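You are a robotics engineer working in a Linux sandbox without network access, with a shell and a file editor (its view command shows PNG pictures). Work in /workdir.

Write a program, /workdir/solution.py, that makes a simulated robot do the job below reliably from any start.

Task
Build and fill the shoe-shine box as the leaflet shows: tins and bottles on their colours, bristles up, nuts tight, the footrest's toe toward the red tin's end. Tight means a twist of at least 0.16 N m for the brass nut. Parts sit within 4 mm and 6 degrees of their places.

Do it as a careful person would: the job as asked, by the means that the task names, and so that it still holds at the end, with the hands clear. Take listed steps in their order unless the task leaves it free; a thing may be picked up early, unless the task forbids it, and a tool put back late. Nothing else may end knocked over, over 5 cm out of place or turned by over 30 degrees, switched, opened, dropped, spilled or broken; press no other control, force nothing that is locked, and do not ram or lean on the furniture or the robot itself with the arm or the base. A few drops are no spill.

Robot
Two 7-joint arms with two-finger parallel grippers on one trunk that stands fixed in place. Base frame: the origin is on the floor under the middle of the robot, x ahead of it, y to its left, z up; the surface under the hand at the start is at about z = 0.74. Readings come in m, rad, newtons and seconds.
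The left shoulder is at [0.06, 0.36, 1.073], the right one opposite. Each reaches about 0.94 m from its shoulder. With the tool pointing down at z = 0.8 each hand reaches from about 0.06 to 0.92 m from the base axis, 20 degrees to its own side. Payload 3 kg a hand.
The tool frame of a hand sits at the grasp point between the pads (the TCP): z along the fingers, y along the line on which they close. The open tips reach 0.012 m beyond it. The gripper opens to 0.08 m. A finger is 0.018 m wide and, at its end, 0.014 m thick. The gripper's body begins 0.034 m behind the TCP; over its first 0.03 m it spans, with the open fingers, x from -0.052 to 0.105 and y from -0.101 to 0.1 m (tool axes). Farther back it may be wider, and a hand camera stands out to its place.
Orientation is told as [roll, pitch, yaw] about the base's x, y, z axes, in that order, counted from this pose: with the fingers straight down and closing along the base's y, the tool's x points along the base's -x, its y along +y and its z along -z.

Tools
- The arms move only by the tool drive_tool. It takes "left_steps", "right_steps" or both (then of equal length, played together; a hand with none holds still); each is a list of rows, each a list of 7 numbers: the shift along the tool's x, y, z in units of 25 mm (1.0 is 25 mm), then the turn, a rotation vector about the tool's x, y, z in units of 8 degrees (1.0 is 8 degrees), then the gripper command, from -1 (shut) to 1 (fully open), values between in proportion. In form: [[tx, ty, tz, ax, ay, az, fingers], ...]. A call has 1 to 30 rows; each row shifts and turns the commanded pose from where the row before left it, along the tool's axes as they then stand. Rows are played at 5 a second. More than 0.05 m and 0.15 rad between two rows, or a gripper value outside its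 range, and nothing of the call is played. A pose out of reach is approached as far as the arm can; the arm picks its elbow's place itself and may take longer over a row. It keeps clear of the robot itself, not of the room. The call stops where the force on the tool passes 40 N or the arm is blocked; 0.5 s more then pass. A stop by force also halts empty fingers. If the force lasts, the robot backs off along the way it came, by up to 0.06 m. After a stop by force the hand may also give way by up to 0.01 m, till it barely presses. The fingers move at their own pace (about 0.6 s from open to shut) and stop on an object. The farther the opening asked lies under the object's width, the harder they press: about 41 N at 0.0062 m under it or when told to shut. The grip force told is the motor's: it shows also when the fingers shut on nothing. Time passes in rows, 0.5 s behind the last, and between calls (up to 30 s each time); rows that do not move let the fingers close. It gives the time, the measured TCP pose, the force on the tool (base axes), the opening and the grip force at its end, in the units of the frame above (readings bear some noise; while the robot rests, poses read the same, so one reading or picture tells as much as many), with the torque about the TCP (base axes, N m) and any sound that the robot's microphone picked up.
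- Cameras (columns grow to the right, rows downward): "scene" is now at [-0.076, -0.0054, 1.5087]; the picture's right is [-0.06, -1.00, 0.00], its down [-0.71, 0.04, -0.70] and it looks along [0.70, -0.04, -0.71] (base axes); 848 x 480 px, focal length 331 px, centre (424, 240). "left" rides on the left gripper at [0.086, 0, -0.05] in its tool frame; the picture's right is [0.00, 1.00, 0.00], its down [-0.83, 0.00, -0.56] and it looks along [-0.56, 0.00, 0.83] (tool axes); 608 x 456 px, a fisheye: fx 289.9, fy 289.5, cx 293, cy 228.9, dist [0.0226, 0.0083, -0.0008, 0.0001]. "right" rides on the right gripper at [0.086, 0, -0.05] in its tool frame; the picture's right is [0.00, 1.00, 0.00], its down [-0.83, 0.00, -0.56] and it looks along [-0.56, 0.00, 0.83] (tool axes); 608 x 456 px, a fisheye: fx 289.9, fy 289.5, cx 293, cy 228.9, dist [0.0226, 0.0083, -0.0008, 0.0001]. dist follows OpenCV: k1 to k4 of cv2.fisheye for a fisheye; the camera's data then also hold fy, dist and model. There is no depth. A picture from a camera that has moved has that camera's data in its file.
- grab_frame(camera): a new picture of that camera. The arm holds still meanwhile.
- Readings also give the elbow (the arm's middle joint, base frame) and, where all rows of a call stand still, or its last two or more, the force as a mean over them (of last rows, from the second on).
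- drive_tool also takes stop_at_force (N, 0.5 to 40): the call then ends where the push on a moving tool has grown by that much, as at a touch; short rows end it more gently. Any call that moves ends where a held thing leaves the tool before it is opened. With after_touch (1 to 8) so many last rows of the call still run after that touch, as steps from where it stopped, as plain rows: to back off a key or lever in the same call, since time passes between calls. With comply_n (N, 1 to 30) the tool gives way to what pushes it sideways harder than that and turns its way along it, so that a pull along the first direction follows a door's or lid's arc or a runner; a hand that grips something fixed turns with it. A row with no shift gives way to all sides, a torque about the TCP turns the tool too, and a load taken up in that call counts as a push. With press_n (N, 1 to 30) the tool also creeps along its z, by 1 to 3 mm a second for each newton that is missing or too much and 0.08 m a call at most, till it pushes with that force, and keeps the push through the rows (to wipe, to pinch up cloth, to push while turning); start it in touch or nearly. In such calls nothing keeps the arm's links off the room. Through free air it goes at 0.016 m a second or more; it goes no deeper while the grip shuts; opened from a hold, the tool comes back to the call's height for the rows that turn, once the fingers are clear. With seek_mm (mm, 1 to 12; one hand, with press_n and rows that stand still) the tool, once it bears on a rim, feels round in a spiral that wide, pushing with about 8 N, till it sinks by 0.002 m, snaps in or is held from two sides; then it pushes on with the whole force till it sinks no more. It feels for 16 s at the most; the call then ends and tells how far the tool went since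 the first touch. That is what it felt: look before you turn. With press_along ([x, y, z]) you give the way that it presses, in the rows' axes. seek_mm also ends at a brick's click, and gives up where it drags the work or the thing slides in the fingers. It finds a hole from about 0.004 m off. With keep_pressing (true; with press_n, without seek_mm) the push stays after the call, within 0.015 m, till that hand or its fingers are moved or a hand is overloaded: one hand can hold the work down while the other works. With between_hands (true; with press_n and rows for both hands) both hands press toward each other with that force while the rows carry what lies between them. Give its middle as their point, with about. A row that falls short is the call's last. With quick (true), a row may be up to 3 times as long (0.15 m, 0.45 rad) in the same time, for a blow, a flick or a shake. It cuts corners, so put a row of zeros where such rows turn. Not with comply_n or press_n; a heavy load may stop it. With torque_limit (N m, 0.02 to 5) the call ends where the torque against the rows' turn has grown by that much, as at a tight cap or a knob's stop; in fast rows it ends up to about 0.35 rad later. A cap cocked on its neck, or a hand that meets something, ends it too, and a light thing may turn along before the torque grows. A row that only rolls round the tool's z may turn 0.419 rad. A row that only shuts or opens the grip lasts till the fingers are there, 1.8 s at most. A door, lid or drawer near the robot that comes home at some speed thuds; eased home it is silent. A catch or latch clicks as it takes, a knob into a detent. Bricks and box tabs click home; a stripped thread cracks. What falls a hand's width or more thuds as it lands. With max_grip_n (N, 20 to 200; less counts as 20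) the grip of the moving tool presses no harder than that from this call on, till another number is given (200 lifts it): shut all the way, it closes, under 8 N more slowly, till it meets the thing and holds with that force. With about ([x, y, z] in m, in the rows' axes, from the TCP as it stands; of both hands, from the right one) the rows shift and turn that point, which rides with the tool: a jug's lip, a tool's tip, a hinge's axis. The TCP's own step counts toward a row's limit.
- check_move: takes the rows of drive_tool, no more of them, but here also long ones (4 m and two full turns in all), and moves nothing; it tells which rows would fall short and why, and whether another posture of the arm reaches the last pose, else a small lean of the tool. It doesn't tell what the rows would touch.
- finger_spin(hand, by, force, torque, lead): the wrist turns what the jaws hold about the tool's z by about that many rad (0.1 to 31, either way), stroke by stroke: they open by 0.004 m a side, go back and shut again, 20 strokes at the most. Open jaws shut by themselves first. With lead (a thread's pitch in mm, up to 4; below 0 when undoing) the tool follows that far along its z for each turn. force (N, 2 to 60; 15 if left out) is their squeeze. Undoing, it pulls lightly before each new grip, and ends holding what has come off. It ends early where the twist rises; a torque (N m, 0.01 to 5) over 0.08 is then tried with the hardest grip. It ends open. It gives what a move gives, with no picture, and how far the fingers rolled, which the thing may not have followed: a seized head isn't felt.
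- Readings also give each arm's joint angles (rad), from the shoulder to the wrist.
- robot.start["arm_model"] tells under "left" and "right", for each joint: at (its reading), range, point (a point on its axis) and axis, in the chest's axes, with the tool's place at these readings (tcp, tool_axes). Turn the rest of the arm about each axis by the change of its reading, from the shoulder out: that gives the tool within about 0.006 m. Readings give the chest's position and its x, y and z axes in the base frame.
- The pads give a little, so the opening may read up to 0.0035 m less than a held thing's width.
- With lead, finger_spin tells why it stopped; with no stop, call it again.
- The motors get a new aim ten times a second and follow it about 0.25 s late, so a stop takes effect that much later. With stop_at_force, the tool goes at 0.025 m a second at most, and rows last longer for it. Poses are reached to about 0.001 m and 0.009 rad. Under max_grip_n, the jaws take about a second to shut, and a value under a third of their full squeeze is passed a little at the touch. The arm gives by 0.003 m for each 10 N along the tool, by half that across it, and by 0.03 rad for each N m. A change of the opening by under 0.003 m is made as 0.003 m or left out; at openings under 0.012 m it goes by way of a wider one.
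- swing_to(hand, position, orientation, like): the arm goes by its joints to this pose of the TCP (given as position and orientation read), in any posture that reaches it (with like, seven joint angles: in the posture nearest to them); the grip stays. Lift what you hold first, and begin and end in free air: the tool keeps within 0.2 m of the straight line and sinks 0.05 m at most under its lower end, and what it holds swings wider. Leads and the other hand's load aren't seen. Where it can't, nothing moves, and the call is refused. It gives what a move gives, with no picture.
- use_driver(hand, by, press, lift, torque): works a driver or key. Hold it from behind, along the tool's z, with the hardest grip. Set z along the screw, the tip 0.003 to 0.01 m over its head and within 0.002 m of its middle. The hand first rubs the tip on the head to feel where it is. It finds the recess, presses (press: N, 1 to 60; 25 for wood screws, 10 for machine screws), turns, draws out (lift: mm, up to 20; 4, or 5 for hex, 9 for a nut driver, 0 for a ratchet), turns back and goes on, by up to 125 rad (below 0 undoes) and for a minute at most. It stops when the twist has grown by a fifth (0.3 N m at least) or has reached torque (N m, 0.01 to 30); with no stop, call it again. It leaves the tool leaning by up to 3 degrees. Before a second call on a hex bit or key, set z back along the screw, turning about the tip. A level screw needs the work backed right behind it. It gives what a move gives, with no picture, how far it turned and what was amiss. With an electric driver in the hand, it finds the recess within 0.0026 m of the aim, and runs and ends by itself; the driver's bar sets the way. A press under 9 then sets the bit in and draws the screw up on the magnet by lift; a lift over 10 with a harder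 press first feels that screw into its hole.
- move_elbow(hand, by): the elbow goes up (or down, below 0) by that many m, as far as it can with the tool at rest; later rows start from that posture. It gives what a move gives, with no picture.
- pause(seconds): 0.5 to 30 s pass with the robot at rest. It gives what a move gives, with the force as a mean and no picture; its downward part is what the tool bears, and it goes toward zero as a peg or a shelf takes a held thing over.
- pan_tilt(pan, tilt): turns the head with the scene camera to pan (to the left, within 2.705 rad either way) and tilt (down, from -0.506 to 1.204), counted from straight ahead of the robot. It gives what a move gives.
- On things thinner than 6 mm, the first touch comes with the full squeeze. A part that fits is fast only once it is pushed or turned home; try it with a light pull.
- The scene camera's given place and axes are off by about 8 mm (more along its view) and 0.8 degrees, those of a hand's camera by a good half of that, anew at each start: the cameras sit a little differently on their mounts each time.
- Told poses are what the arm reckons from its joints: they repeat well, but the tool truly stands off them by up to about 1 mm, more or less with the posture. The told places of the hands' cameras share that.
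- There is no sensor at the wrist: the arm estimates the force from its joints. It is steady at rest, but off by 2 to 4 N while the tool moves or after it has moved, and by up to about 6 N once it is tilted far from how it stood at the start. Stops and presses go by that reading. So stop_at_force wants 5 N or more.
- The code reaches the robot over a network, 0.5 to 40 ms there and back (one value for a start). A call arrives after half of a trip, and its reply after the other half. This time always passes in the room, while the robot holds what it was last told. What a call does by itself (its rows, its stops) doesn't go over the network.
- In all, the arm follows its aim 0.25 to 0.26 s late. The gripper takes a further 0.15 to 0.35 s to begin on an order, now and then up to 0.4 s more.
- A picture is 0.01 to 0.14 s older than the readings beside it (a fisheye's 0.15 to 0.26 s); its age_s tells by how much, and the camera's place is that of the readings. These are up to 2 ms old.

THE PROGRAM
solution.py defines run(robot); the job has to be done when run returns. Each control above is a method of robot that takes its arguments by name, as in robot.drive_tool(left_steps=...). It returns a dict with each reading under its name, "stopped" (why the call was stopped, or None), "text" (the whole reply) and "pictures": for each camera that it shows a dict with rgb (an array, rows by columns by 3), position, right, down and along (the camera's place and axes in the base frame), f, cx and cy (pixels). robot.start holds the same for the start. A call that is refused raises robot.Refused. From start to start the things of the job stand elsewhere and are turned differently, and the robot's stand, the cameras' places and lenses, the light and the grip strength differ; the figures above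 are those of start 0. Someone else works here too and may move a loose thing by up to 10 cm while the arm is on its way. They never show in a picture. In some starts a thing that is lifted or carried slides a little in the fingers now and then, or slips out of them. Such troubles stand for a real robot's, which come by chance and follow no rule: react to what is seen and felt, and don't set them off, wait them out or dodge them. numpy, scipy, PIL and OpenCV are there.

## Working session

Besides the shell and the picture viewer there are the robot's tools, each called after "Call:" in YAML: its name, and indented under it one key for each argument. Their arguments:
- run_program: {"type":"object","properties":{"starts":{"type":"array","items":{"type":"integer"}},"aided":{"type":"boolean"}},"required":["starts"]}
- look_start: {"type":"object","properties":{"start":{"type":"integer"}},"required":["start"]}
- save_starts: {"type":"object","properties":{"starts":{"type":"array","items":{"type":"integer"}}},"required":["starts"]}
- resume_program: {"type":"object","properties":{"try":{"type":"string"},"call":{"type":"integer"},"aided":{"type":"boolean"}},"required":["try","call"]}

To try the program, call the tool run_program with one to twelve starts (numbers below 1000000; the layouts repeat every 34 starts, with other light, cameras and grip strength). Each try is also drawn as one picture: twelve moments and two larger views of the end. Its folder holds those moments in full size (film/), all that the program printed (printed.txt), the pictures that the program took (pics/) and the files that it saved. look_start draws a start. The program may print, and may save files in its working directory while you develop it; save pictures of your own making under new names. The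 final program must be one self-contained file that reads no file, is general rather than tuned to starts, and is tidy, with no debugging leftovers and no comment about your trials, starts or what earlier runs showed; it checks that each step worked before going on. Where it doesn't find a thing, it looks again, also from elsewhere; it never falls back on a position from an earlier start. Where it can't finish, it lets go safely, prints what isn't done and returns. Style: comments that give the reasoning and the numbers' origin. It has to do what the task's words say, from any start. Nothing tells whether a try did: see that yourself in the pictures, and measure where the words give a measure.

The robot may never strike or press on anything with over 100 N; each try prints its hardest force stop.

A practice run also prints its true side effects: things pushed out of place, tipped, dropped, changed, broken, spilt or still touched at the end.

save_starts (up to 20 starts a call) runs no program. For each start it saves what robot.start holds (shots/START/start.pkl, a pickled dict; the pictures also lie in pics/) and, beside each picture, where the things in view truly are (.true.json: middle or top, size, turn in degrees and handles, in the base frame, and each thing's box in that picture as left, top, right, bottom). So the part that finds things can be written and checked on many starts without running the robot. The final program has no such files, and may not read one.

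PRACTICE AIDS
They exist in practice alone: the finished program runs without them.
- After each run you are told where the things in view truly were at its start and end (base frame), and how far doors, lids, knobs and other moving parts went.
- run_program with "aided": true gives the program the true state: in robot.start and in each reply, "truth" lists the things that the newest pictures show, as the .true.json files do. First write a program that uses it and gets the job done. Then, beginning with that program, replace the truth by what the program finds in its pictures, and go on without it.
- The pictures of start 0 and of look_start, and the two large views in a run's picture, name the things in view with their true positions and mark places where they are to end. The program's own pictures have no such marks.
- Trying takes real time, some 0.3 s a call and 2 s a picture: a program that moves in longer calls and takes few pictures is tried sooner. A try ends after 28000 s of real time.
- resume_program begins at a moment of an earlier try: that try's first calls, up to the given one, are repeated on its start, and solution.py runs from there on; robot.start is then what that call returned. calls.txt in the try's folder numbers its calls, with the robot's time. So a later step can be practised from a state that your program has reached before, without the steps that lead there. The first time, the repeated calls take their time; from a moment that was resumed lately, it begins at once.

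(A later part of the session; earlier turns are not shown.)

```bash
cd /workdir/dev; cat src/50_arm.py x3.py; cat t21.py; cat lg.sh ed.py
```

```text
# ---------------------------------------------------------------------------
# The arms. Outside this class every pose is in the box's axes. Each arm has
# its own pose of the box, which takes up that arm's errors of about 1 mm.
# ---------------------------------------------------------------------------

DOWN = np.diag([-1.0, 1.0, -1.0, 1.0])   # the tool at orientation [0, 0, 0]
FULL_OPENING = 80 * MM
STRETCH = 0.713      # shoulder to wrist; the straight arm has 0.719 m
TWIST = 156 * DEG    # the last joint goes 164 degrees either way from its middle
STEEPEST = 62 * DEG  # the most that a hand leans near the table; farther, its wrist comes down on things
BALLS = np.array([0.07, 0.115, 0.09, 0.1, 0.11, 0.12, 0.13])   # radii round the fingers, the hand at any twist, the forearm
HIGH = 0.36          # from this height a held end board swings clear of the finished box
ELBOW_UP = [0.0, -0.2, 0.0, 2.3, 0.0, 1.0, 0.0]   # joint angles of a hand that points down before its shoulder
SHORT = 'it fell short of its aim'


class Trouble(Exception):
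    """A step did not go as planned. The job looks again and tries anew."""


def across(v, axis):
    return v - axis * np.sum(v * axis, -1, keepdims=True)


class Arm:
    def __init__(self, robot, side):
        self.robot, self.side, self.sign = robot, side, 1 if side == 'left' else -1
        self.other = None
        self.reading = robot.start
        self.box = np.eye(4)
        self.mount, self.gain = np.eye(4), 1.0
        self.told_aim = self.told
        self.opening = FULL_OPENING
        self.load = self.hold = None   # the thing in the fingers, and its pose in the tool's axes

    def read(self, name):
        return self.reading[f'{self.side}_{name}']

    @property
    def told(self):
        return frame(self.read('position'), Rotation.from_euler('xyz', self.read('orientation')).as_rotvec()) @ DOWN

    @property
    def pose(self):
        return inverse(self.box) @ self.told

    @property
    def aim(self):
        return inverse(self.box) @ self.told_aim

    @property
    def gap(self):
        return self.read('finger_gap')

    @property
    def shoulder(self):
        return carry(inverse(self.box), (0.06, 0.36 * self.sign, 1.073))

    @property
    def park(self):
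        """High on the arm's own side, out of the other arm's way and of the head camera's view."""
        return inverse(self.box) @ shift(0.42, 0.42 * self.sign, 1.08) @ DOWN

    @property
    def is_parked(self):
        return apart(self.pose, self.park)[0] < 20 * MM

    @property
    def twist(self):
        """The last joint's turn: 0 with the camera toward the arm. Its range has its middle at 45 degrees toward the other arm."""
        return self.sign * self.read('joint angles')[6]

    def posture(self, poses):
        """For tool poses, with the elbow up: the distance from shoulder to wrist, the twist, and the wrist's bend.

        By the arm's model the wrist lies 0.207 m behind the TCP and 0.088 m beside the tool's axis. Upper arm and
        forearm are 0.327 and 0.393 m long, and the forearm's axis dips 12 degrees more than the line between its ends.
        """
        x, z = poses[..., :3, 0], poses[..., :3, 2]
        out = poses[..., :3, 3] - 0.207 * z - self.shoulder
        wrist = out - 0.088 * unit(across(out, z))
        stretch = np.linalg.norm(wrist, axis=-1, keepdims=True)
        dip = (np.arccos(np.clip((stretch ** 2 + 0.393 ** 2 - 0.327 ** 2) / (2 * 0.393 * stretch), -1, 1))
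               + 12 * DEG - np.arcsin(wrist[..., 2:] / stretch))
        level = unit(across(wrist, UP))
        bend = np.arcsin(np.sum(z * (-level * np.sin(dip) - UP * np.cos(dip)), -1))
        # When the tool leans sideways, the elbow takes about a third of that on itself and the wrist the rest.
        side = across(0.7 * (level * np.cos(dip) - UP * np.sin(dip)) + 0.3 * unit(out), z)
        twist = np.arctan2(np.sum(np.cross(side, x) * z, -1), -np.sum(side * x, -1))
        middle = -45 * DEG * self.sign
        return stretch[..., 0], middle + wrapped(twist - middle), bend

    def effort(self, poses, steepest=STEEPEST):
        """How awkward tool poses are for this arm; infinite where it cannot take them.

        A wrist that is nearly straight flips over at the least lean to a side, and then hangs at its joints' ends.
        """
        stretch, twist, bend = self.posture(poses)
        off_middle = abs(twist + 45 * DEG * self.sign)
        lean = np.arccos(np.clip(-poses[..., 2, 2], -1, 1))
        effort = ((np.maximum(stretch - 0.67, 0) / 0.03) ** 2 + (off_middle / (135 * DEG)) ** 6 + (lean / (50 * DEG)) ** 2
                  + (np.maximum(25 * DEG - bend, 0) / (17 * DEG)) ** 2)
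        possible = (stretch < STRETCH) & (off_middle < TWIST) & (lean < steepest) & (bend > -15 * DEG)
        possible[possible] = self.room(poses[possible], self.other.park[None]) > 0
        return np.where(possible, effort, np.inf)

    def balls(self, poses):
        """For tool poses, the middles of BALLS. The elbow is taken to stand over the middle between shoulder and wrist."""
        tcp, z = poses[..., :3, 3], poses[..., :3, 2]
        wrist = tcp - 0.207 * z
        forearm = (self.shoulder - wrist) / 2 + 0.2 * UP
        return np.stack([tcp - 0.01 * z, tcp - 0.08 * z] + [wrist + share * forearm for share in np.linspace(0, 1, 5)], -2)

    def room(self, poses, other_poses):
        """For each tool pose, the least distance to the other arm at any of its poses."""
        gaps = np.linalg.norm(self.balls(poses)[:, None, :, None] - self.other.balls(other_poses)[:, None], axis=-1)
        return (gaps - BALLS - BALLS[:, None]).min((1, 2, 3))

    def within_reach(self, pose):
        """The pose, drawn toward the shoulder as far as needed."""
        for _ in range(4):
            excess = self.posture(pose)[0] - STRETCH
            if excess > 0:
                pose = frame(unit((self.shoulder - pose[:3, 3]) * (1, 1, 0)) * (excess + 0.2 * MM)) @ pose
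        return pose

    def row(self, a, b):
        step = inverse(a) @ b
        fingers = np.clip(2 * self.opening / FULL_OPENING - 1, -1, 1)
        return [float(v) for v in (*step[:3, 3] / (25 * MM), *rotation_vector(step) / (8 * DEG), fingers)]

    def call(self, tool, **arguments):
        try:
            self.reading = getattr(self.robot, tool)(**arguments)
        except self.robot.Refused as refusal:
            raise Trouble(f'{tool} was refused: {refusal}') from refusal
        if self.load:
            self.load.pose = self.pose @ self.hold
        return self.reading

    def drive(self, poses, step=35 * MM, swing=7.5 * DEG, **options):
        """Goes through the poses in rows no longer than step and swing. Returns why it stopped, or None."""
        path = [self.told_aim]
        for goal in poses:
            goal = self.box @ goal
            distance, angle = apart(path[-1], goal)
            count = max(1, int(np.ceil(max(distance / step, angle / swing) - 1e-6)))
            path += [between(path[-1], goal, (k + 1) / count) for k in range(count)]
        rows = [self.row(a, b) for a, b in zip(path, path[1:])]
        for part in np.array_split(np.arange(len(rows)), int(np.ceil(len(rows) / 30))):
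            stopped = self.call('drive_tool', **{f'{self.side}_steps': [rows[k] for k in part]}, **options)['stopped']
            # The robot counts rows on from its own aim, not from where the tool stands. That aim is
            # the path's end as long as the arm followed; otherwise the tool's place is the best guess.
            self.told_aim = path[part[-1] + 1]
            distance, angle = apart(self.told, self.told_aim)
            if stopped or distance > 5 * MM or angle > 2 * DEG:
                self.told_aim = self.told
            if stopped or distance > 12 * MM or angle > 5 * DEG:
                return stopped or SHORT
        return None

    def move(self, poses, **options):
        """A move through free air, which has to arrive."""
        stopped = self.drive(poses, **options)
        if stopped:
            raise Trouble(f'the {self.side} arm was stopped: {stopped}')

    def raise_elbow(self):
        """The elbow stays wherever leaning moves have left it. It is put back up once it has swung 30 degrees aside."""
        side = carry(turn(z=self.twist), (0.088, 0, -0.207))
        line = unit(carry(self.pose, side) - self.shoulder)
        elbow = carry(inverse(self.box), self.read('elbow')) - self.shoulder
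        if unit(across(elbow, line)) @ unit(across(UP, line)) < np.cos(30 * DEG):
            self.call('move_elbow', hand=self.side, by=0.3)

    def unwind(self):
        """Parks the arm from any posture, by its joints."""
        for _ in range(12):
            # With a joint at its end, each call plays only one row.
            if self.pose[2, 3] < HIGH - 12 * MM:
                self.drive([self.within_reach(shift(z=HIGH - self.aim[2, 3]) @ self.aim)], stop_at_force=20)
        over = self.box @ shift(z=HIGH - self.park[2, 3]) @ self.park
        stopped = self.call('swing_to', hand=self.side, position=over[:3, 3].tolist(), orientation=[0, 0, 0], like=ELBOW_UP)['stopped']
        self.told_aim = self.told
        if stopped:
            raise Trouble(f'the {self.side} arm was stopped: {stopped}')
        self.move([self.park])

    def settle(self, goal, within=0.35 * MM):
        """Brings the tool to a pose more exactly than a plain move does. Returns whether it got near.

        The arm leaves out changes under about 1 mm or half a degree, so it is led off by 3 mm and
        1.5 degrees, toward its shoulder, and comes back in one row, until it lands well.
        """
        off = nudged(goal, np.array([-3, 3 * self.sign, 3]) * MM, np.array([-1.5 * self.sign, -1.5, 1.5]) * DEG)
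        for attempt in range(7):
            self.told_aim = between(self.told_aim, self.told, 1 / (1 + attempt) if attempt < 2 else 0.35)
            self.move([off] * 3 + [goal])
            miss = self.pose @ inverse(goal)
            if (np.linalg.norm(self.pose[:2, 3] - goal[:2, 3]) < within
                    and np.linalg.norm(rotation_vector(miss)) < within / 0.1):
                break
        return apart(self.pose, goal)[0] < 3 * MM

    def grip(self, opening):
        self.opening = float(np.clip(opening, 0, FULL_OPENING))
        self.drive([self.aim] * 2)

    def back_off(self):
        """Draws the open fingers off a thing, slowly as long as they are beside it."""
        self.move([self.aim @ shift(z=-25 * MM)], step=8 * MM)
        self.move([self.aim @ shift(z=-35 * MM)])

    def look(self):
        # The picture is up to 0.26 s older than the readings, so the arm has to have stood for that long.
        self.call('pause', seconds=0.5)
        picture = self.robot.grab_frame(camera=self.side)['pictures'][self.side]
        view = View(picture, self.mount, [(hand_shape(round(self.gap / MM)), self.told)], self.gain)
        view.rebase(self.box)
        return view
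import pickle,time,traceback
np.set_printoptions(suppress=True,precision=1,linewidth=200)
NAMES={'small black polish tin':'black tin','small brown polish tin':'brown tin','small red polish tin':'red tin','white lotion bottle':'white bottle','blue lotion bottle':'blue bottle','round dauber':'dauber','buffing brush':'brush','bridge board':'bridge','cast footrest':'footrest','brass nut':'nut','pale divider':'divider','side board':'side board','end board':'end board'}
MAXT,MAXTROUBLE=2400,7
class Enough(BaseException): pass
D=dict(trouble=0,depth=0,t=0,n=0,calls=0,truth=None,job=None,tag='')
def log(*a):
    with open('log.txt','a') as f: print('%4d %6.1f'%(D['calls'],D['t']),' '*D['depth'],*a,file=f)
def ps(T): return '-' if T is None else '%s t%.1f y%.1f'%(T[:3,3]*1000,tilt(T)/DEG,heading(T[:2,0])/DEG)
def brief(a):
    if isinstance(a,Thing): return a.kind
    if isinstance(a,Place): return 'P:'+a.kind
    if isinstance(a,Arm): return a.side
    if isinstance(a,Leg): return '%s c%.1f g%s l%.0f %s'%(a.arm.side,a.cost,a.grasp.pose[:3,3]*1000,np.arctan2(-a.grasp.pose[0,2],-a.grasp.pose[2,2])/DEG,'place' if a.place else 'via '+ps(a.goal))
    if isinstance(a,np.ndarray): return ps(a) if a.shape==(4,4) else str(a*1000)
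    if isinstance(a,list): return '[%s]'%','.join(brief(b) for b in a) if a and not isinstance(a[0],View) else ''
    if isinstance(a,float): return '%.4f'%a
    return '' if isinstance(a,Grasp) else str(a)
def wrap(cls,name,ret=False):
    f=getattr(cls,name)
    def g(self,*a,**k):
        log(name,*[brief(b) for b in a]); D['trouble']+=name in('recover','hunt'); D['depth']+=1; D['tag']=name
        try: r=f(self,*a,**k)
        except Trouble as e: log('TROUBLE',name,str(e)[:300]); raise
        finally: D['depth']-=1
        if ret: log(' ->',brief(r))
        return r
    setattr(cls,name,g)
for n in 'review hunt carry set_down spin tighten recover'.split(): wrap(Job,n)
for n in 'lower'.split(): wrap(Job,n,True)
def terr(th):
    j=D['job']
    if not D['truth'] or th.pose is None or 'B' not in D: return ''
    c=[(carry(inverse(D['B']),t['centre']),t) for t in D['truth'] if NAMES.get(t['name'])==th.kind]
    if not c: return 'unseen'
    q,t=min(c,key=lambda e:np.linalg.norm(e[0]-th.centre)); return 'err%s T%s Y%s'%((th.centre-q)*1000,t.get('tilt'),t.get('yaw'))
class Spy:
    def __init__(s,r): s.r=r; s.start=r.start; s.Refused=r.Refused
    def __getattr__(s,name):
        def g(**k):
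            r=getattr(s.r,name)(**k); D['calls']+=1; D['t']=r.get('time',D['t'])
            if D['t']>MAXT or D['trouble']>MAXTROUBLE: raise Enough()
            if name=='grab_frame' and r.get('truth'):
                D['truth']=r['truth']; c=[t for t in r['truth'] if t['name']=='bridge board']
                if c and 'B' not in D: D['B']=shift(c[0]['centre'][0]+.16,c[0]['centre'][1],.766)
            if name=='move_elbow': log('elbow',k['hand'])
            elif r.get('stopped') or r.get('heard') or name=='finger_spin' or 'seek_mm' in k or any('out of reach' in a for a in r):
                h='left' if 'left_steps' in k or k.get('hand')=='left' else 'right'
                log('  *',name,{a:b for a,b in k.items() if not a.endswith('steps')},{a:b for a,b in r.items() if not a.startswith(('left_','right_','chest','truth','pictures','text','head','time'))},r.get(h+'_wrist_force'),r.get(h+'_finger_gap'))
            return r
        return g
_look=Arm.look
def look(a):
    v=_look(a); D['n']+=1; sc=D['job'].scene
    ok,jpg=cv2.imencode('.png',v.rgb.astype(np.uint8))
    pickle.dump(dict(view={k:w for k,w in v.__dict__.items() if k not in('smooth','slopes','in_front','rgb')}|dict(mount=v.mount.copy()),png=jpg,tool=a.pose,gap=a.gap,things=[(t.kind,t.pose,bool(t.place)) for t in sc.things],base=sc.base.pose,leaflet=sc.leaflet.pose,hold=a.hold if a.load else None,load=a.load and sc.things.index(a.load),truth=D['truth'],B=D.get('B'),box=a.box),open('v_%03d.pkl'%D['n'],'wb'))
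    log('look',D['n'],a.side,'gap %.1f'%(a.gap*1000),'q7 %.0f'%(a.read('joint angles')[6]/DEG),'model %.0f bend %.0f'%(a.sign*a.posture(a.pose)[1]/DEG,a.posture(a.pose)[2]/DEG),'q56',np.round(np.array(a.read('joint angles'))[4:6]/DEG),'miss %.1f %.1f'%(apart(a.pose,a.aim)[0]*1000,apart(a.pose,a.aim)[1]/DEG)); return v
Arm.look=look
_refit=Scene.refit
def refit(s,th,views,wide=False):
    old=th.pose; r=_refit(s,th,views,wide)
    log('refit',th.kind,'P' if th.place else '','None' if r is None else '%.2f d%s a%.1f'%(r,(th.centre-carry(old,th.shape.centre))*1000,apart(old,th.pose)[1]/DEG),terr(th) if r else ''); return r
Scene.refit=refit
_track=Scene.base_in
def track(s,views):
    r=_track(s,views); log('base',*(['-'] if r is None else [r[:3,3]*1000,rotation_vector(r)/DEG*10])); return r
Scene.base_in=track
_search=Scene.search
def search(s,things,views,region):
    t0=time.time(); _search(s,things,views,region)
    for t in things: log('found',t.kind,ps(t.pose),'' if t.pose is None else '%.2f'%likeness(views,t.shape,t.pose,s.others(t))[0],terr(t))
    if things: log('search took %.0f'%(time.time()-t0),'leaflet',ps(s.leaflet.pose))
Scene.search=search
_hold=Scene.fit_held
def hold(s,th,tool,views):
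    P=th.pose; e=terr(th); r=_hold(s,th,tool,views); d=inverse(tool)@th.pose@inverse(P)@tool
    log('hold',th.kind,'%d %.2f'%(len(views),r),d[:3,3]*1000,rotation_vector(d)/DEG,'before',e.split('T')[0],'after',terr(th)); return r
Scene.fit_held=hold
_side=side_view
def side_view(a,sc):
    t0=time.time(); w=_side(a,sc); log('side','%.1fs'%(time.time()-t0),ps(w)); return w
wrap(Arm,'unwind')
_travel=Job.travel
def travel(j,a,g):
    r=_travel(j,a,g)
    if not r: log('NOTRAVEL',a.side,ps(g),ps(a.pose),np.round(np.array(a.read('joint angles'))/DEG))
    return r
Job.travel=travel
_cal=Job.calibrate_arm
def cal(j,a,g):
    r=_cal(j,a,g); log('calibrated',a.side,a.box[:3,3]*1000,a.mount[:3,3]*1000,a.gain*100); return r
Job.calibrate_arm=cal
_init=Job.__init__
def init(j,robot):
    D['job']=j; _init(j,Spy(robot))
Job.__init__=init
_run=run
def run(robot):
    try: _run(robot)
    except Enough: log('ENOUGH'); print('cut short')
    except Exception: log(traceback.format_exc()); raise
    sc=D['job'].scene; log('END',[(p.kind,p.tries) for p in sc.places if p.tries>1],[p.kind for p in sc.places if not p.is_done(sc)])
from lib import *
from lay import things
class FR: start={'left_position':[0,0,0],'left_orientation':[0,0,0],'right_position':[0,0,0],'right_orientation':[0,0,0],'left_finger_gap':.03,'right_finger_gap':.03}
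def world(i):
    tr=things(i); c=[t for t in tr if t['name']=='bridge board'][0]['centre']; B=shift(c[0]+.16,c[1],.767)
    A=[Arm(FR,s) for s in ('right','left')]
    for a in A: a.box=B
    A[0].other,A[1].other=A[::-1]
    sc=Scene(); sc.leaflet.pose=shift(.165,0.03,-.026)
    f=glob.glob(f'/workdir/dev/s_*start{i}.pkl')
    if f:
        P,sc.leaflet.pose=pickle.load(open(f[0],'rb'))
        for t,(k,T) in zip(sc.things,P): t.pose=rested(t.shape,T)
        return A,sc,B
    for t in tr:
        k=NAMES[t['name']]; c=carry(inverse(B),t['centre'])+(0,0,.001)
        if any(w.kind==k and w.pose is not None and np.linalg.norm(w.centre-c)<.006 for w in sc.things): continue
        w=[w for w in sc.things if w.kind==k and w.pose is None][0]
        R=turn(z=t['yaw']*DEG)
        if t['tilt']>80: R=turn(y=t['tilt']*DEG) if c[0]>.1 else turn(x=t['tilt']*DEG)
        w.pose=frame(c)@R@frame(-w.shape.centre)
        if t['tilt']>80: sc.leaflet.pose=shift(.18,0.08,-.026)
    return A,sc,B
if __name__=='__main__':
  for i in map(int,sys.argv[1:]):
    A,sc,B=world(i); t=time.time(); out=[]; worst=0
    for step in leaflet_steps():
        while P:=[p for p in step if not p.filler(sc)]:
            t1=time.time(); place,th,L=choose_leg(A,sc,P); worst=max(worst,time.time()-t1)
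            if not L or len(out)>12: out.append(f'{place.kind}: NONE!!!'); th=[w for w in sc.things if w.kind==place.kind and not w.place][0]; th.pose=place.goal(sc); th.place=place; continue
            g=L.grasp.pose
            if L.cost>3.5 or not L.place or tilt(th.pose)>.2: out.append(f"{th.kind}:{L.arm.side[0]} {L.cost:.1f} t{tilt(th.pose)/DEG:.0f} g{(g[:3,3]*1000).round().astype(int).tolist()} l{np.arccos(-g[2,2])/DEG:.0f} b{L.arm.posture(L.start@g)[2]/DEG:.0f},{L.arm.posture(L.goal@g)[2]/DEG:.0f}"+('' if L.place else f' via{(L.goal[:2,3]*1000).round()} t{tilt(L.goal)/DEG:.0f}'))
            a=L.arm; a.told_aim=a.box@shift(z=.03)@L.start@g; a.load,a.hold,a.opening=th,inverse(g),0
            a.reading={**a.reading,a.side+'_joint angles':[0]*6+[a.sign*a.posture(a.aim)[1]]}
            route(a,sc.obstacles(th),shift(z=(place.mouth if L.place else RACK_MOUTH)+HOVER)@L.goal@g)
            th.pose=L.goal; th.place=L.place
    print(i,B[:2,3],'%.0fs max %.0f'%(time.time()-t,worst),' | '.join(out),flush=True)
#!/bin/bash
# lg.sh run from to
awk -v a=${2:-0} -v b=${3:-99999} '$2>=a && $2<=b' /workdir/runs/$1/log.txt | sed -e "s/(\(right\|left\) hand): the force on the tool changed.*got\"//; s/, \"\(left\|right\) joints allow[^]]*\]//; s/{'stop_at_force': \([0-9]*\)} {'stopped': \"stopped in/F\1/; s/{'hand.*'force': 20}//; s/{'press_n[^}]*}/SEEK/; s/the twist at the wrist rose to the torque asked for/TWIST/; s/; the commanded pose is now the measured one//g; s/, 'stopped in row[^}]*}/}/; s/  */ /g; s/\[ /[/g" | cut -c1-${W:-170}
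def sub(f,a,b,n=1):
    f='/workdir/dev/src/'+f; s=open(f).read(); assert s.count(a)>=1,(f,a); open(f,'w').write(s.replace(a,b,n))
def span(f,a,b,new):
    f='/workdir/dev/src/'+f; s=open(f).read(); i=s.index(a); j=s.index(b,i) if b else len(s); open(f,'w').write(s[:i]+new+s[j:])
```

```bash
cd /workdir/dev; cat src/30_vision.py src/35_base.py src/45_find.py
```

```text
# ---------------------------------------------------------------------------
# Pictures, and fitting shapes to their edges
# ---------------------------------------------------------------------------

EDGES_KEPT = 5


class View:
    """One picture with its camera. mount is the correction of the camera's told place, gain that of its colours."""

    def __init__(self, picture, mount, in_front=(), gain=1.0):
        self.rgb, self.gain = picture['rgb'].astype(np.float32), gain
        self.told = frame(picture['position'])
        axes = np.stack([picture['right'], picture['down'], picture['along']], 1)
        self.told[:3, :3] = Rotation.from_matrix(axes).as_matrix()
        self.mount, self.in_front = mount, list(in_front)
        self.focal = np.array([picture['f'], picture.get('fy', picture['f'])])
        self.middle = np.array([picture['cx'], picture['cy']])
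        self.fisheye = picture.get('dist')
        self.smooth = cv2.GaussianBlur(self.rgb, (0, 0), 0.7)
        self.slopes = [cv2.Sobel(self.smooth, cv2.CV_32F, *axis, scale=1 / 8) for axis in ((1, 0), (0, 1))]

    @property
    def pose(self):
        return self.told @ self.mount

    def evidence(self):
        return evidence_of(self)

    def rebase(self, axes):
        """Expresses the view in new axes, which are given in the old ones."""
        self.told = inverse(axes) @ self.told
        self.in_front = [(shape, inverse(axes) @ pose) for shape, pose in self.in_front]

    def pixels(self, local):
        """Pixels of points given in the camera's axes."""
        if self.fisheye is None:
            return local[..., :2] / np.maximum(local[..., 2:], 1e-6) * self.focal + self.middle
        radius = np.hypot(local[..., 0], local[..., 1]) + 1e-12
        angle = np.arctan2(radius, local[..., 2])
        k, square = self.fisheye, angle * angle
        bent = angle * (1 + square * (k[0] + square * (k[1] + square * (k[2] + square * k[3]))))
        return local[..., :2] * (bent / radius)[..., None] * self.focal + self.middle

    def project(self, points):
        return self.pixels(carry(inverse(self.pose), points))

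    def rays(self, pixels):
        """The directions in which these pixels of a fisheye look."""
        angles = np.linspace(0, 1.5, 100)
        bent = self.pixels(np.c_[np.sin(angles), 0 * angles, np.cos(angles)])[:, 0]
        flat = (pixels - self.middle) / self.focal
        angle = np.interp(np.linalg.norm(flat, axis=-1), (bent - self.middle[0]) / self.focal[0], angles)[..., None]
        return np.concatenate([unit(flat) * np.sin(angle), np.cos(angle)], -1) @ self.pose[:3, :3].T

    def shows(self, pixels):
        """The fisheye's picture is black beyond 1.1 focal lengths from its middle."""
        rows, columns = self.rgb.shape[:2]
        inside = (pixels >= 3).all(-1) & (pixels[..., 0] < columns - 4) & (pixels[..., 1] < rows - 4)
        if self.fisheye is not None:
            inside &= np.linalg.norm((pixels - self.middle) / self.focal, axis=-1) < 1.07
        return inside

    def clear(self, points, others=()):
        """Which points are in the picture and hidden neither by a hand nor by one of the others."""
        clear = self.shows(self.project(points))
        for (shape, pose), grow in [(o, 2.5 * MM) for o in self.in_front] + [(o, 0.0) for o in others]:
            back = inverse(pose)
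            eye, local = carry(back, self.pose[:3, 3]), carry(back, points[clear])
            clear[clear] = ~shape.hides(local + 1.5 * MM * unit(eye - local), eye, grow)
        return clear

    def edges_across(self, pixels, normals, reach):
        """The clearest edges on a line across each pixel: how far off (px), how clear (0 to 1)."""
        steps = np.arange(-reach - 1, reach + 1.01, 0.5)
        line = pixels[:, None] + normals[:, None] * steps[:, None]
        du, dv = (sample(slope, line) for slope in self.slopes)
        nu, nv = normals[:, None, :1], normals[:, None, 1:]
        across = np.linalg.norm(du * nu + dv * nv, axis=2)
        along = np.linalg.norm(dv * nu - du * nv, axis=2)
        before, here, after = across[:, :-2], across[:, 1:-1], across[:, 2:]
        peak = (here > before) & (here >= after)
        offsets = steps[1:-1] + 0.25 * (after - before) / np.where(peak, 2 * here - before - after, 1) * peak
        # An edge counts by its contrast, so that one in the shade counts too. The grain reaches
        # about 2 grey levels per px; an edge that runs at a slant to the outline is another one.
        brightness = np.linalg.norm(sample(self.smooth, line[:, 1:-1]), axis=2)
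        contrast = np.maximum(here - 1.5 * along[:, 1:-1] - 1.5, 0) * peak / (brightness + 40)
        best = np.argsort(-contrast, axis=1)[:, :EDGES_KEPT]
        contrast = np.take_along_axis(contrast, best, 1)
        return np.take_along_axis(offsets, best, 1), contrast / (contrast + 0.04)


def sample(image, pixels):
    """Bilinear samples at a 2-D array of pixels."""
    return cv2.remap(image, pixels.astype(np.float32), None, cv2.INTER_LINEAR, borderMode=cv2.BORDER_REPLICATE)


def tints(rgb):
    """Brightness and two colour differences as logarithms, so that a colour cast only shifts them."""
    r, g, b = np.moveaxis(np.log(rgb + 15.0), -1, 0)
    return np.stack([g, 2 * (r - g), 2 * (g - b)], -1).astype(np.float32)


class Sighting:
    """The outline that a shape at a pose should show in a view, and the edges found near it."""

    def __init__(self, view, shape, pose, others, reach):
        self.view = view
        local = inverse(view.pose) @ pose
        points, directions, silhouette = shape.outline(inverse(local)[:3, 3])
        pixels = view.pixels(carry(local, points))
        ahead = view.pixels(carry(local, points + 0.5 * MM * directions)) - pixels
        # An edge point stands for as much of the outline as it covers in the picture, 4 px at most.
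        length = np.linalg.norm(ahead, axis=1) * EDGE_STEP / (0.5 * MM)
        keep = view.clear(carry(pose, points), others) & (length > 0.7)
        self.points, self.pixels, self.silhouette = points[keep], pixels[keep], silhouette[keep]
        self.normals = unit(ahead[keep])[:, ::-1] * (1, -1)
        self.weights = np.minimum(length[keep] / 4, 1)
        self.offsets, self.clarity = np.zeros((2, 0, EDGES_KEPT))
        if keep.any():
            self.offsets, self.clarity = view.edges_across(self.pixels, self.normals, reach)

    def moved(self, local):
        """How far (px) each point lies across the outline with the shape at this pose before the camera."""
        return np.sum((self.view.pixels(carry(local, self.points)) - self.pixels) * self.normals, 1)


def fit(seen, spreads, others=(), wide=False):
    """Finds the numbers x for which shapes match the edges in their views.

    seen lists (view, shape, place): place(x) is the shape's pose for that view. spreads tells how
    far each number may be from 0. Every outline point is drawn to the edges near it by their
    clarity and nearness; "near" shrinks to 0.7 px, so stray edges drop out. That finds its way from
    about 5 px off; a wide fit starts from the best of many guesses and finds it from 16 px.
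    Returns x and the share of the outline that lies on edges.
    """
    spreads = np.asarray(spreads, float)
    backs = [inverse(view.pose) for view, _, _ in seen]
    x = np.zeros(len(spreads))
    for near, reach in ((1.8, 16), (1.8, 6), (1.1, 4), (0.7, 3)) if wide else ((2.5, 7), (1.3, 4), (0.7, 3)):
        sightings = [Sighting(view, shape, place(x * spreads), others, reach) for view, shape, place in seen]

        def moved(x):
            return np.concatenate([s.moved(back @ place(x * spreads)) for s, back, (_, _, place) in zip(sightings, backs, seen)])

        offsets = np.vstack([s.offsets for s in sightings])
        clarity = np.vstack([s.clarity for s in sightings])
        # Neighbouring points share their errors, so about four of them count as one measurement.
        weights = np.concatenate([s.weights for s in sightings]) / 4
        if weights.sum() < 2:
            return np.zeros(len(x)), 0.0
        slopes = np.stack([moved(x + 0.01 * step) / 0.01 for step in np.eye(len(x))], 1)

        def pulls(change, near):
            return clarity * np.exp(-0.5 * ((offsets - (slopes @ change)[:, None]) / near) ** 2)

        change = np.zeros(len(x))
        if reach > 10:
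            guesses = np.random.default_rng(0).normal(size=(2000, len(x))) * np.linspace(0, 1.7, 2000)[:, None] ** 0.5
            change = max(guesses, key=lambda guess: weights @ np.log(pulls(guess, near).sum(1) + 0.25) - guess @ guess / 2)
        for _ in range(12):
            pull = pulls(change, near)
            pull *= (weights / near ** 2 / (pull.sum(1) + 0.25))[:, None]
            normal = slopes.T @ (slopes * pull.sum(1)[:, None]) + np.eye(len(x))
            change = np.linalg.solve(normal, slopes.T @ (pull * offsets).sum(1) - x)
        x = x + change
    return x * spreads, np.average(pulls(change, 1.0).max(1), weights=weights)


def fitted(views, shape, pose, spreads, others=(), wide=False, pivot=None):
    """A shape's pose as the views show it, and its support.

    spreads are three shifts (mm) and three turns (degrees) in the axes of pivot, or about the shape's centre.
    A seventh lets the first view misjudge the distance by that many mm: from close by, a rounded rim
    makes a part look a few percent smaller than its shape.
    """
    centre = carry(pose, shape.centre)
    pivot = frame(centre) if pivot is None else pivot
    local, sight = inverse(pivot) @ pose, unit(centre - views[0].pose[:3, 3])

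    def place(x):
        return pivot @ frame(x[:3], x[3:6]) @ local

    seen = [(view, shape, place) for view in views]
    if len(spreads) > 6:
        seen[0] = (views[0], shape, lambda x: frame(sight * x[6]) @ place(x))
    x, support = fit(seen, np.multiply(spreads, ([MM] * 3 + [DEG] * 3 + [MM])[:len(spreads)]), others, wide)
    return place(x), support


def tracked(views, shape, guesses, usual, rare, others, pivot=None):
    """Like fitted, for a shape that as a rule stays within usual of the first guess, but now and then strays farther.

    A far pose has to put five more measurements on edges than the near one; chance gives up to three.
    """
    near = fitted(views, shape, guesses[0], usual, others, False, pivot)

    def gain(found):
        measurements = sum(Sighting(view, shape, found[0], others, 3).weights.sum() for view in views) / 4
        return 5 if found is near else (found[1] - near[1]) * measurements

    return max([near] + [fitted(views, shape, guess, rare, others, True, pivot) for guess in guesses], key=gain)
# ---------------------------------------------------------------------------
# Finding the base, and with it the true places of the cameras
# ---------------------------------------------------------------------------


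def level_grid(pose, x_range, y_range, cell):
    """Points on the x-y plane of a pose: rows run along x, columns along y."""
    x, y = np.meshgrid(np.arange(*x_range, cell), np.arange(*y_range, cell), indexing='ij')
    return carry(pose, np.stack([x, y, np.zeros_like(x)], -1))


def match_base(view, guess, reach, yaws, cell):
    """Slides a drawing of the empty base over the view, flattened onto the guessed plane.

    Returns the correlation and the pose at the best match.
    """
    half = np.array([110, 160]) * MM
    plan = level_grid(np.eye(4), (-half[0], half[0]), (-half[1], half[1]), cell)
    drawing = np.tile(BOARD_COLOUR.astype(float), plan.shape[:2] + (1,))
    for solid in BASE.solids:
        if solid.colour:
            drawing[solid.depth(plan + UP * solid.corners[:, 2].max()) > -1e-6] = COLOURS[solid.colour][-3]
    best = (-1.0, guess)
    for yaw in yaws:
        plane = guess @ turn(z=yaw)
        grid = level_grid(plane, *[(-h - reach, h + reach) for h in half], cell)
        flat = tints(sample(view.smooth, view.project(grid)))
        clear = view.clear(grid.reshape(-1, 3)).reshape(grid.shape[:2])
        flat[~clear] = flat[clear].mean(0) if clear.any() else 0
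        _, score, _, (column, row) = cv2.minMaxLoc(cv2.matchTemplate(flat, tints(drawing), cv2.TM_CCOEFF_NORMED))
        best = max(best, (score, plane @ shift(row * cell - reach, column * cell - reach)), key=lambda found: found[0])
    return best


def calibrate(views, guess):
    """Finds the base's pose and corrects the camera's mount, from views at several turns of one hand.

    An error of the mount turns with the hand while the base stays, which tells the two apart.
    Returns the pose and the share of the base's outline that lies on edges.
    """
    mount = views[0].mount
    spreads = np.r_[[20 * MM] * 3, 0.3 * DEG, 0.3 * DEG, 5 * DEG, [5 * MM] * 3, [0.5 * DEG] * 3]

    def placer(view, base):
        # Moving the camera by a step looks like moving the base by the opposite step.
        camera = view.pose
        return lambda x: camera @ inverse(frame(x[6:9], x[9:12])) @ inverse(camera) @ nudged(base, x[:3], x[3:6])

    # First each view by itself, then the numbers that put the discs where most views showed them.
    marks = np.array([[x * MM, y * MM, 0] for x, y in SEATS.values()])
    alone = []
    for view in views:
        _, rough = match_base(view, guess, 50 * MM, np.array([-4, 0, 4]) * DEG, 2 * MM)
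        pose, support = fitted([view], BASE, rough, (4, 4, 5, 1, 1, 1), wide=True)
        if support > 0.25:
            alone.append((view, placer(view, guess), view.project(carry(pose, marks))))
    if len(alone) < 3:
        return guess, 0.0
    x = spreads * least_squares(
        lambda x: np.concatenate([x] + [(view.project(carry(place(x * spreads), marks)) - pixels).ravel()
                                        for view, place, pixels in alone]), np.zeros(12), loss='soft_l1').x
    base = nudged(guess, x[:3], x[3:6])
    mount[:] = mount @ frame(x[6:9], x[9:12])
    x, support = fit([(view, BASE, placer(view, base)) for view in views], spreads / 3)
    mount[:] = mount @ frame(x[6:9], x[9:12])
    return nudged(base, x[:3], x[3:6]), support
# ---------------------------------------------------------------------------
# Searching pictures for things whose place is not known
# ---------------------------------------------------------------------------

CELL, TILE = 4 * MM, 24   # the search grid, and the cells along a side of the tiles that it is done in
SLANTS = 8                # edges are told apart by their direction in steps of 22.5 degrees
MATERIALS = [name for name in COLOURS if name not in ('board', 'table')]


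def colour_evidence(rgb, heights):
    """For each material, from -1 to 1: how much better it explains these colours than the ground behind them does."""
    seen = tints(rgb)

    def density(name, spread):
        misses = (seen[..., None, :] - tints(np.array(COLOURS[name]))) / np.float32(spread)
        return np.exp(-0.5 * np.sum(misses * misses, -1)).mean(-1) / np.prod(spread)

    # The spreads are those measured on the parts, and on the evenly coloured board and table. The
    # cap keeps a part that has the ground's own colour from counting as absent.
    parts = {name: density(name, (0.28, 0.11, 0.15)) for name in MATERIALS}
    behind = np.select([heights > BOARD_Z, heights > TABLE_Z], [parts['walnut'], density('board', (0.18, 0.045, 0.07))],
                       density('table', (0.15, 0.04, 0.05)))
    background = np.minimum(0.6 * behind, 45) + 0.3 * np.mean(list(parts.values()), 0)
    return np.stack([np.tanh(0.5 * np.log((parts[name] + 0.5) / (background + 2))) for name in MATERIALS])


def evidence_of(view):
    """Maps at half the picture's size: one for edges of each slant, then one for each material. 0 where the hand hides."""
    du, dv = view.slopes
    brightness = np.linalg.norm(view.smooth, axis=2)
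    maps = []
    for angle in np.arange(SLANTS) * np.pi / SLANTS:
        c, s = np.float32(np.cos(angle)), np.float32(np.sin(angle))
        along, across = np.linalg.norm(du * c + dv * s, axis=2), np.linalg.norm(dv * c - du * s, axis=2)
        contrast = np.maximum(across - 1.5 * along - 1.5, 0) / (brightness + 40)
        # Edges are widened to half a grid cell either way, and count less amid print or bristles.
        clarity = cv2.dilate(contrast / (contrast + 0.04), np.ones((3, 3)))[::2, ::2]
        maps.append(2 * (clarity - 0.7 * cv2.GaussianBlur(clarity, (0, 0), 6) - 0.12))
    eye, rays = view.pose[:3, 3], view.rays(2.0 * np.moveaxis(np.indices(maps[0].shape)[::-1], 0, -1))
    heights = ground(eye + rays * (BOARD_Z - eye[2]) / np.minimum(rays[..., 2:], -0.1))
    maps = np.concatenate([maps, 0.6 * colour_evidence(view.smooth[::2, ::2] * view.gain, heights)]).astype(np.float32)
    clear = view.clear(eye + 0.3 * rays[::2, ::2].reshape(-1, 3)).reshape(rays[::2, ::2].shape[:2])
    return maps * cv2.erode(np.kron(clear, np.ones((2, 2), np.float32)), np.ones((3, 3)), borderValue=0)


def even_directions(count):
    z, angle = 1 - (2 * np.arange(count) + 1) / count, np.arange(count) * np.pi * (3 - np.sqrt(5))
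    return np.c_[np.sqrt(1 - z * z)[:, None] * np.c_[np.cos(angle), np.sin(angle)], z]


SIGHTS = even_directions(160)


def marks_from(shape, eye):
    """What a shape shows to an eye: 48 points on edges and 24 on faces, each with its direction and its map."""

    def some(weights, count):
        return np.searchsorted(np.cumsum(weights), (np.arange(count) + 0.5) / count * np.sum(weights))

    points, directions, silhouette = shape.outline(eye)
    spots, colours = shape.faces(eye)
    if not (len(points) and len(spots)):
        return None
    edges = some(np.linalg.norm(np.cross(directions, unit(eye - points)), axis=1) * (1 + silhouette), 48)
    faces = some(np.ones(len(spots)), 24)
    return np.vstack([np.c_[points[edges] - shape.centre, directions[edges], np.full(48, -1)],
                      np.c_[spots[faces] - shape.centre, np.zeros((24, 3)), [SLANTS + MATERIALS.index(c) for c in colours[faces]]]])


@functools.cache
def marks_of(shape, sight):
    return marks_from(shape, shape.centre + 0.3 * SIGHTS[sight])


def evidence_at(view, marks, pixels, directions):
    """The evidence for marks at many pixels each (last axis but one), where their edges run in these directions."""
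    rows = view.evidence.shape[1]
    slant = np.round(np.arctan2(directions[..., 1], directions[..., 0]) * SLANTS / np.pi) % SLANTS
    top = rows * np.where(marks[..., 6] < 0, slant, marks[..., 6]).astype(np.float32).reshape(-1, 1)
    u, v = pixels
    return cv2.remap(np.vstack(view.evidence), u, np.clip(v, 0, rows - 1, out=v) + top, cv2.INTER_NEAREST)


def shifted_scores(views, shape, pose, shifts):
    """How well a shape matches the views at a pose moved by each of many small shifts."""
    scores = np.zeros(len(shifts))
    for view in views:
        marks = marks_from(shape, carry(inverse(pose), view.pose[:3, 3]))
        if marks is None:
            continue
        points = carry(pose, marks[:, :3] + shape.centre)
        ahead = view.project(points + MM * marks[:, 3:6] @ pose[:3, :3].T) - view.project(points)
        pixels = np.moveaxis(view.project(points[:, None] + shifts) / 2, -1, 0).astype(np.float32)
        scores += evidence_at(view, marks, np.ascontiguousarray(pixels), ahead).mean(0)
    return scores / len(views)


def sweep(views, shape, stances, region, levels, count):
    """Tries a shape in each stance on each cell of a region (x0, x1, y0, y1). Returns the best few poses.

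    A stance is a pose with the shape's centre over the origin and its lowest point at height 0.
    levels(points) gives the heights on which it may stand there.
    """
    steps = (np.arange(TILE) - (TILE - 1) / 2) * CELL
    cells = np.array([(x, y, 0) for x in steps for y in steps])
    # Nine knots of a tile are projected exactly, its cells by a parabola through them.
    knots = np.array([(x, y, 0) for x in (-1, 0, 1) for y in (-1, 0, 1)]) * steps[-1]
    t = steps / steps[-1]
    blend = np.kron(*[np.array([t * (t - 1) / 2, 1 - t * t, t * (t + 1) / 2], np.float32)] * 2)
    turns, centres = stances[:, :3, :3], stances[:, :3, :3] @ shape.centre + stances[:, :3, 3]
    x0, x1, y0, y1 = region
    found = []
    for x, y in itertools.product(*[np.arange(low, high, TILE * CELL) - steps[0] for low, high in ((x0, x1), (y0, y1))]):
        for level in levels(1.3 * knots + (x, y, 0)):
            middle = np.array([x, y, level])
            scores, seen = np.zeros((len(stances), len(cells)), np.float32), np.zeros(len(cells))
            for view in views:
                shown = sample(view.evidence[0], view.project(cells + middle + centres[0])[None] / 2)[0] != 0
                if shown.mean() < 0.05:
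                    continue
                sights = np.argmax((view.pose[:3, 3] - middle - centres[0]) @ turns @ SIGHTS.T, 1)
                marks = np.array([marks_of(shape, sight) for sight in sights])
                points = marks[..., :3] @ turns.transpose(0, 2, 1) + (centres + middle)[:, None]
                pixels = view.project(points[:, :, None] + knots) / 2
                ahead = view.project(points + MM * marks[..., 3:6] @ turns.transpose(0, 2, 1)) / 2 - pixels[:, :, 4]
                pixels = [pixels[..., axis].astype(np.float32).reshape(-1, 9) @ blend for axis in (0, 1)]
                scores += evidence_at(view, marks, pixels, ahead).reshape(len(stances), -1, len(cells)).mean(1)
                seen += shown
            best = scores.max(0) / (seen + 1) * ((cells[:, 0] + x < x1) & (cells[:, 1] + y < y1))
            peaks = np.flatnonzero((best == maximum_filter(best.reshape(TILE, TILE), 5).ravel()) & (best > 0))
            found += [(best[k], frame(cells[k] + middle) @ stances[scores[:, k].argmax()]) for k in peaks]
    return distinct(shape.centre[None], [pose for _, pose in sorted(found, key=lambda peak: -peak[0])], count, 10 * MM)


def distinct(points, poses, count, distance):
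    """The first count of the poses that each put one of a thing's points this far from where the earlier ones do."""
    chosen = []
    for pose in poses:
        if len(chosen) < count and all(np.linalg.norm(carry(pose - other, points), axis=1).max() > distance for other in chosen):
            chosen.append(pose)
    return chosen


def stances_of(shape, lean, yaws):
    poses = np.array([turn(z=yaw) @ lean @ frame(-shape.centre) for yaw in yaws])
    return shift(z=-carry(poses[0], shape.corners)[:, 2].min()) @ poses


def likeness(views, shape, pose, others):
    """How well a shape at a pose explains the views, and how much of it they show (1 for all of it in one view).

    A part that is there gives 0.4 to 0.9, bare ground about 0.
    """
    total = shown = 0.0
    for view in views:
        spots, colours = shape.faces(carry(inverse(pose), view.pose[:3, 3]))
        spots = carry(pose, spots)
        clear = view.clear(spots, others)
        sighting = Sighting(view, shape, pose, others, 3)
        if clear.any() and sighting.weights.sum() > 6:
            edges = np.average((sighting.clarity * np.exp(-0.5 * sighting.offsets ** 2)).max(1), weights=sighting.weights)
            u, v = np.round(view.project(spots[clear]) / 2).astype(int).T
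            colour = view.evidence[[SLANTS + MATERIALS.index(name) for name in colours[clear]], v, u].mean()
            total, shown = total + clear.mean() * (edges + 0.7 * colour), shown + clear.mean()
    return total / (shown + 0.1), shown
```

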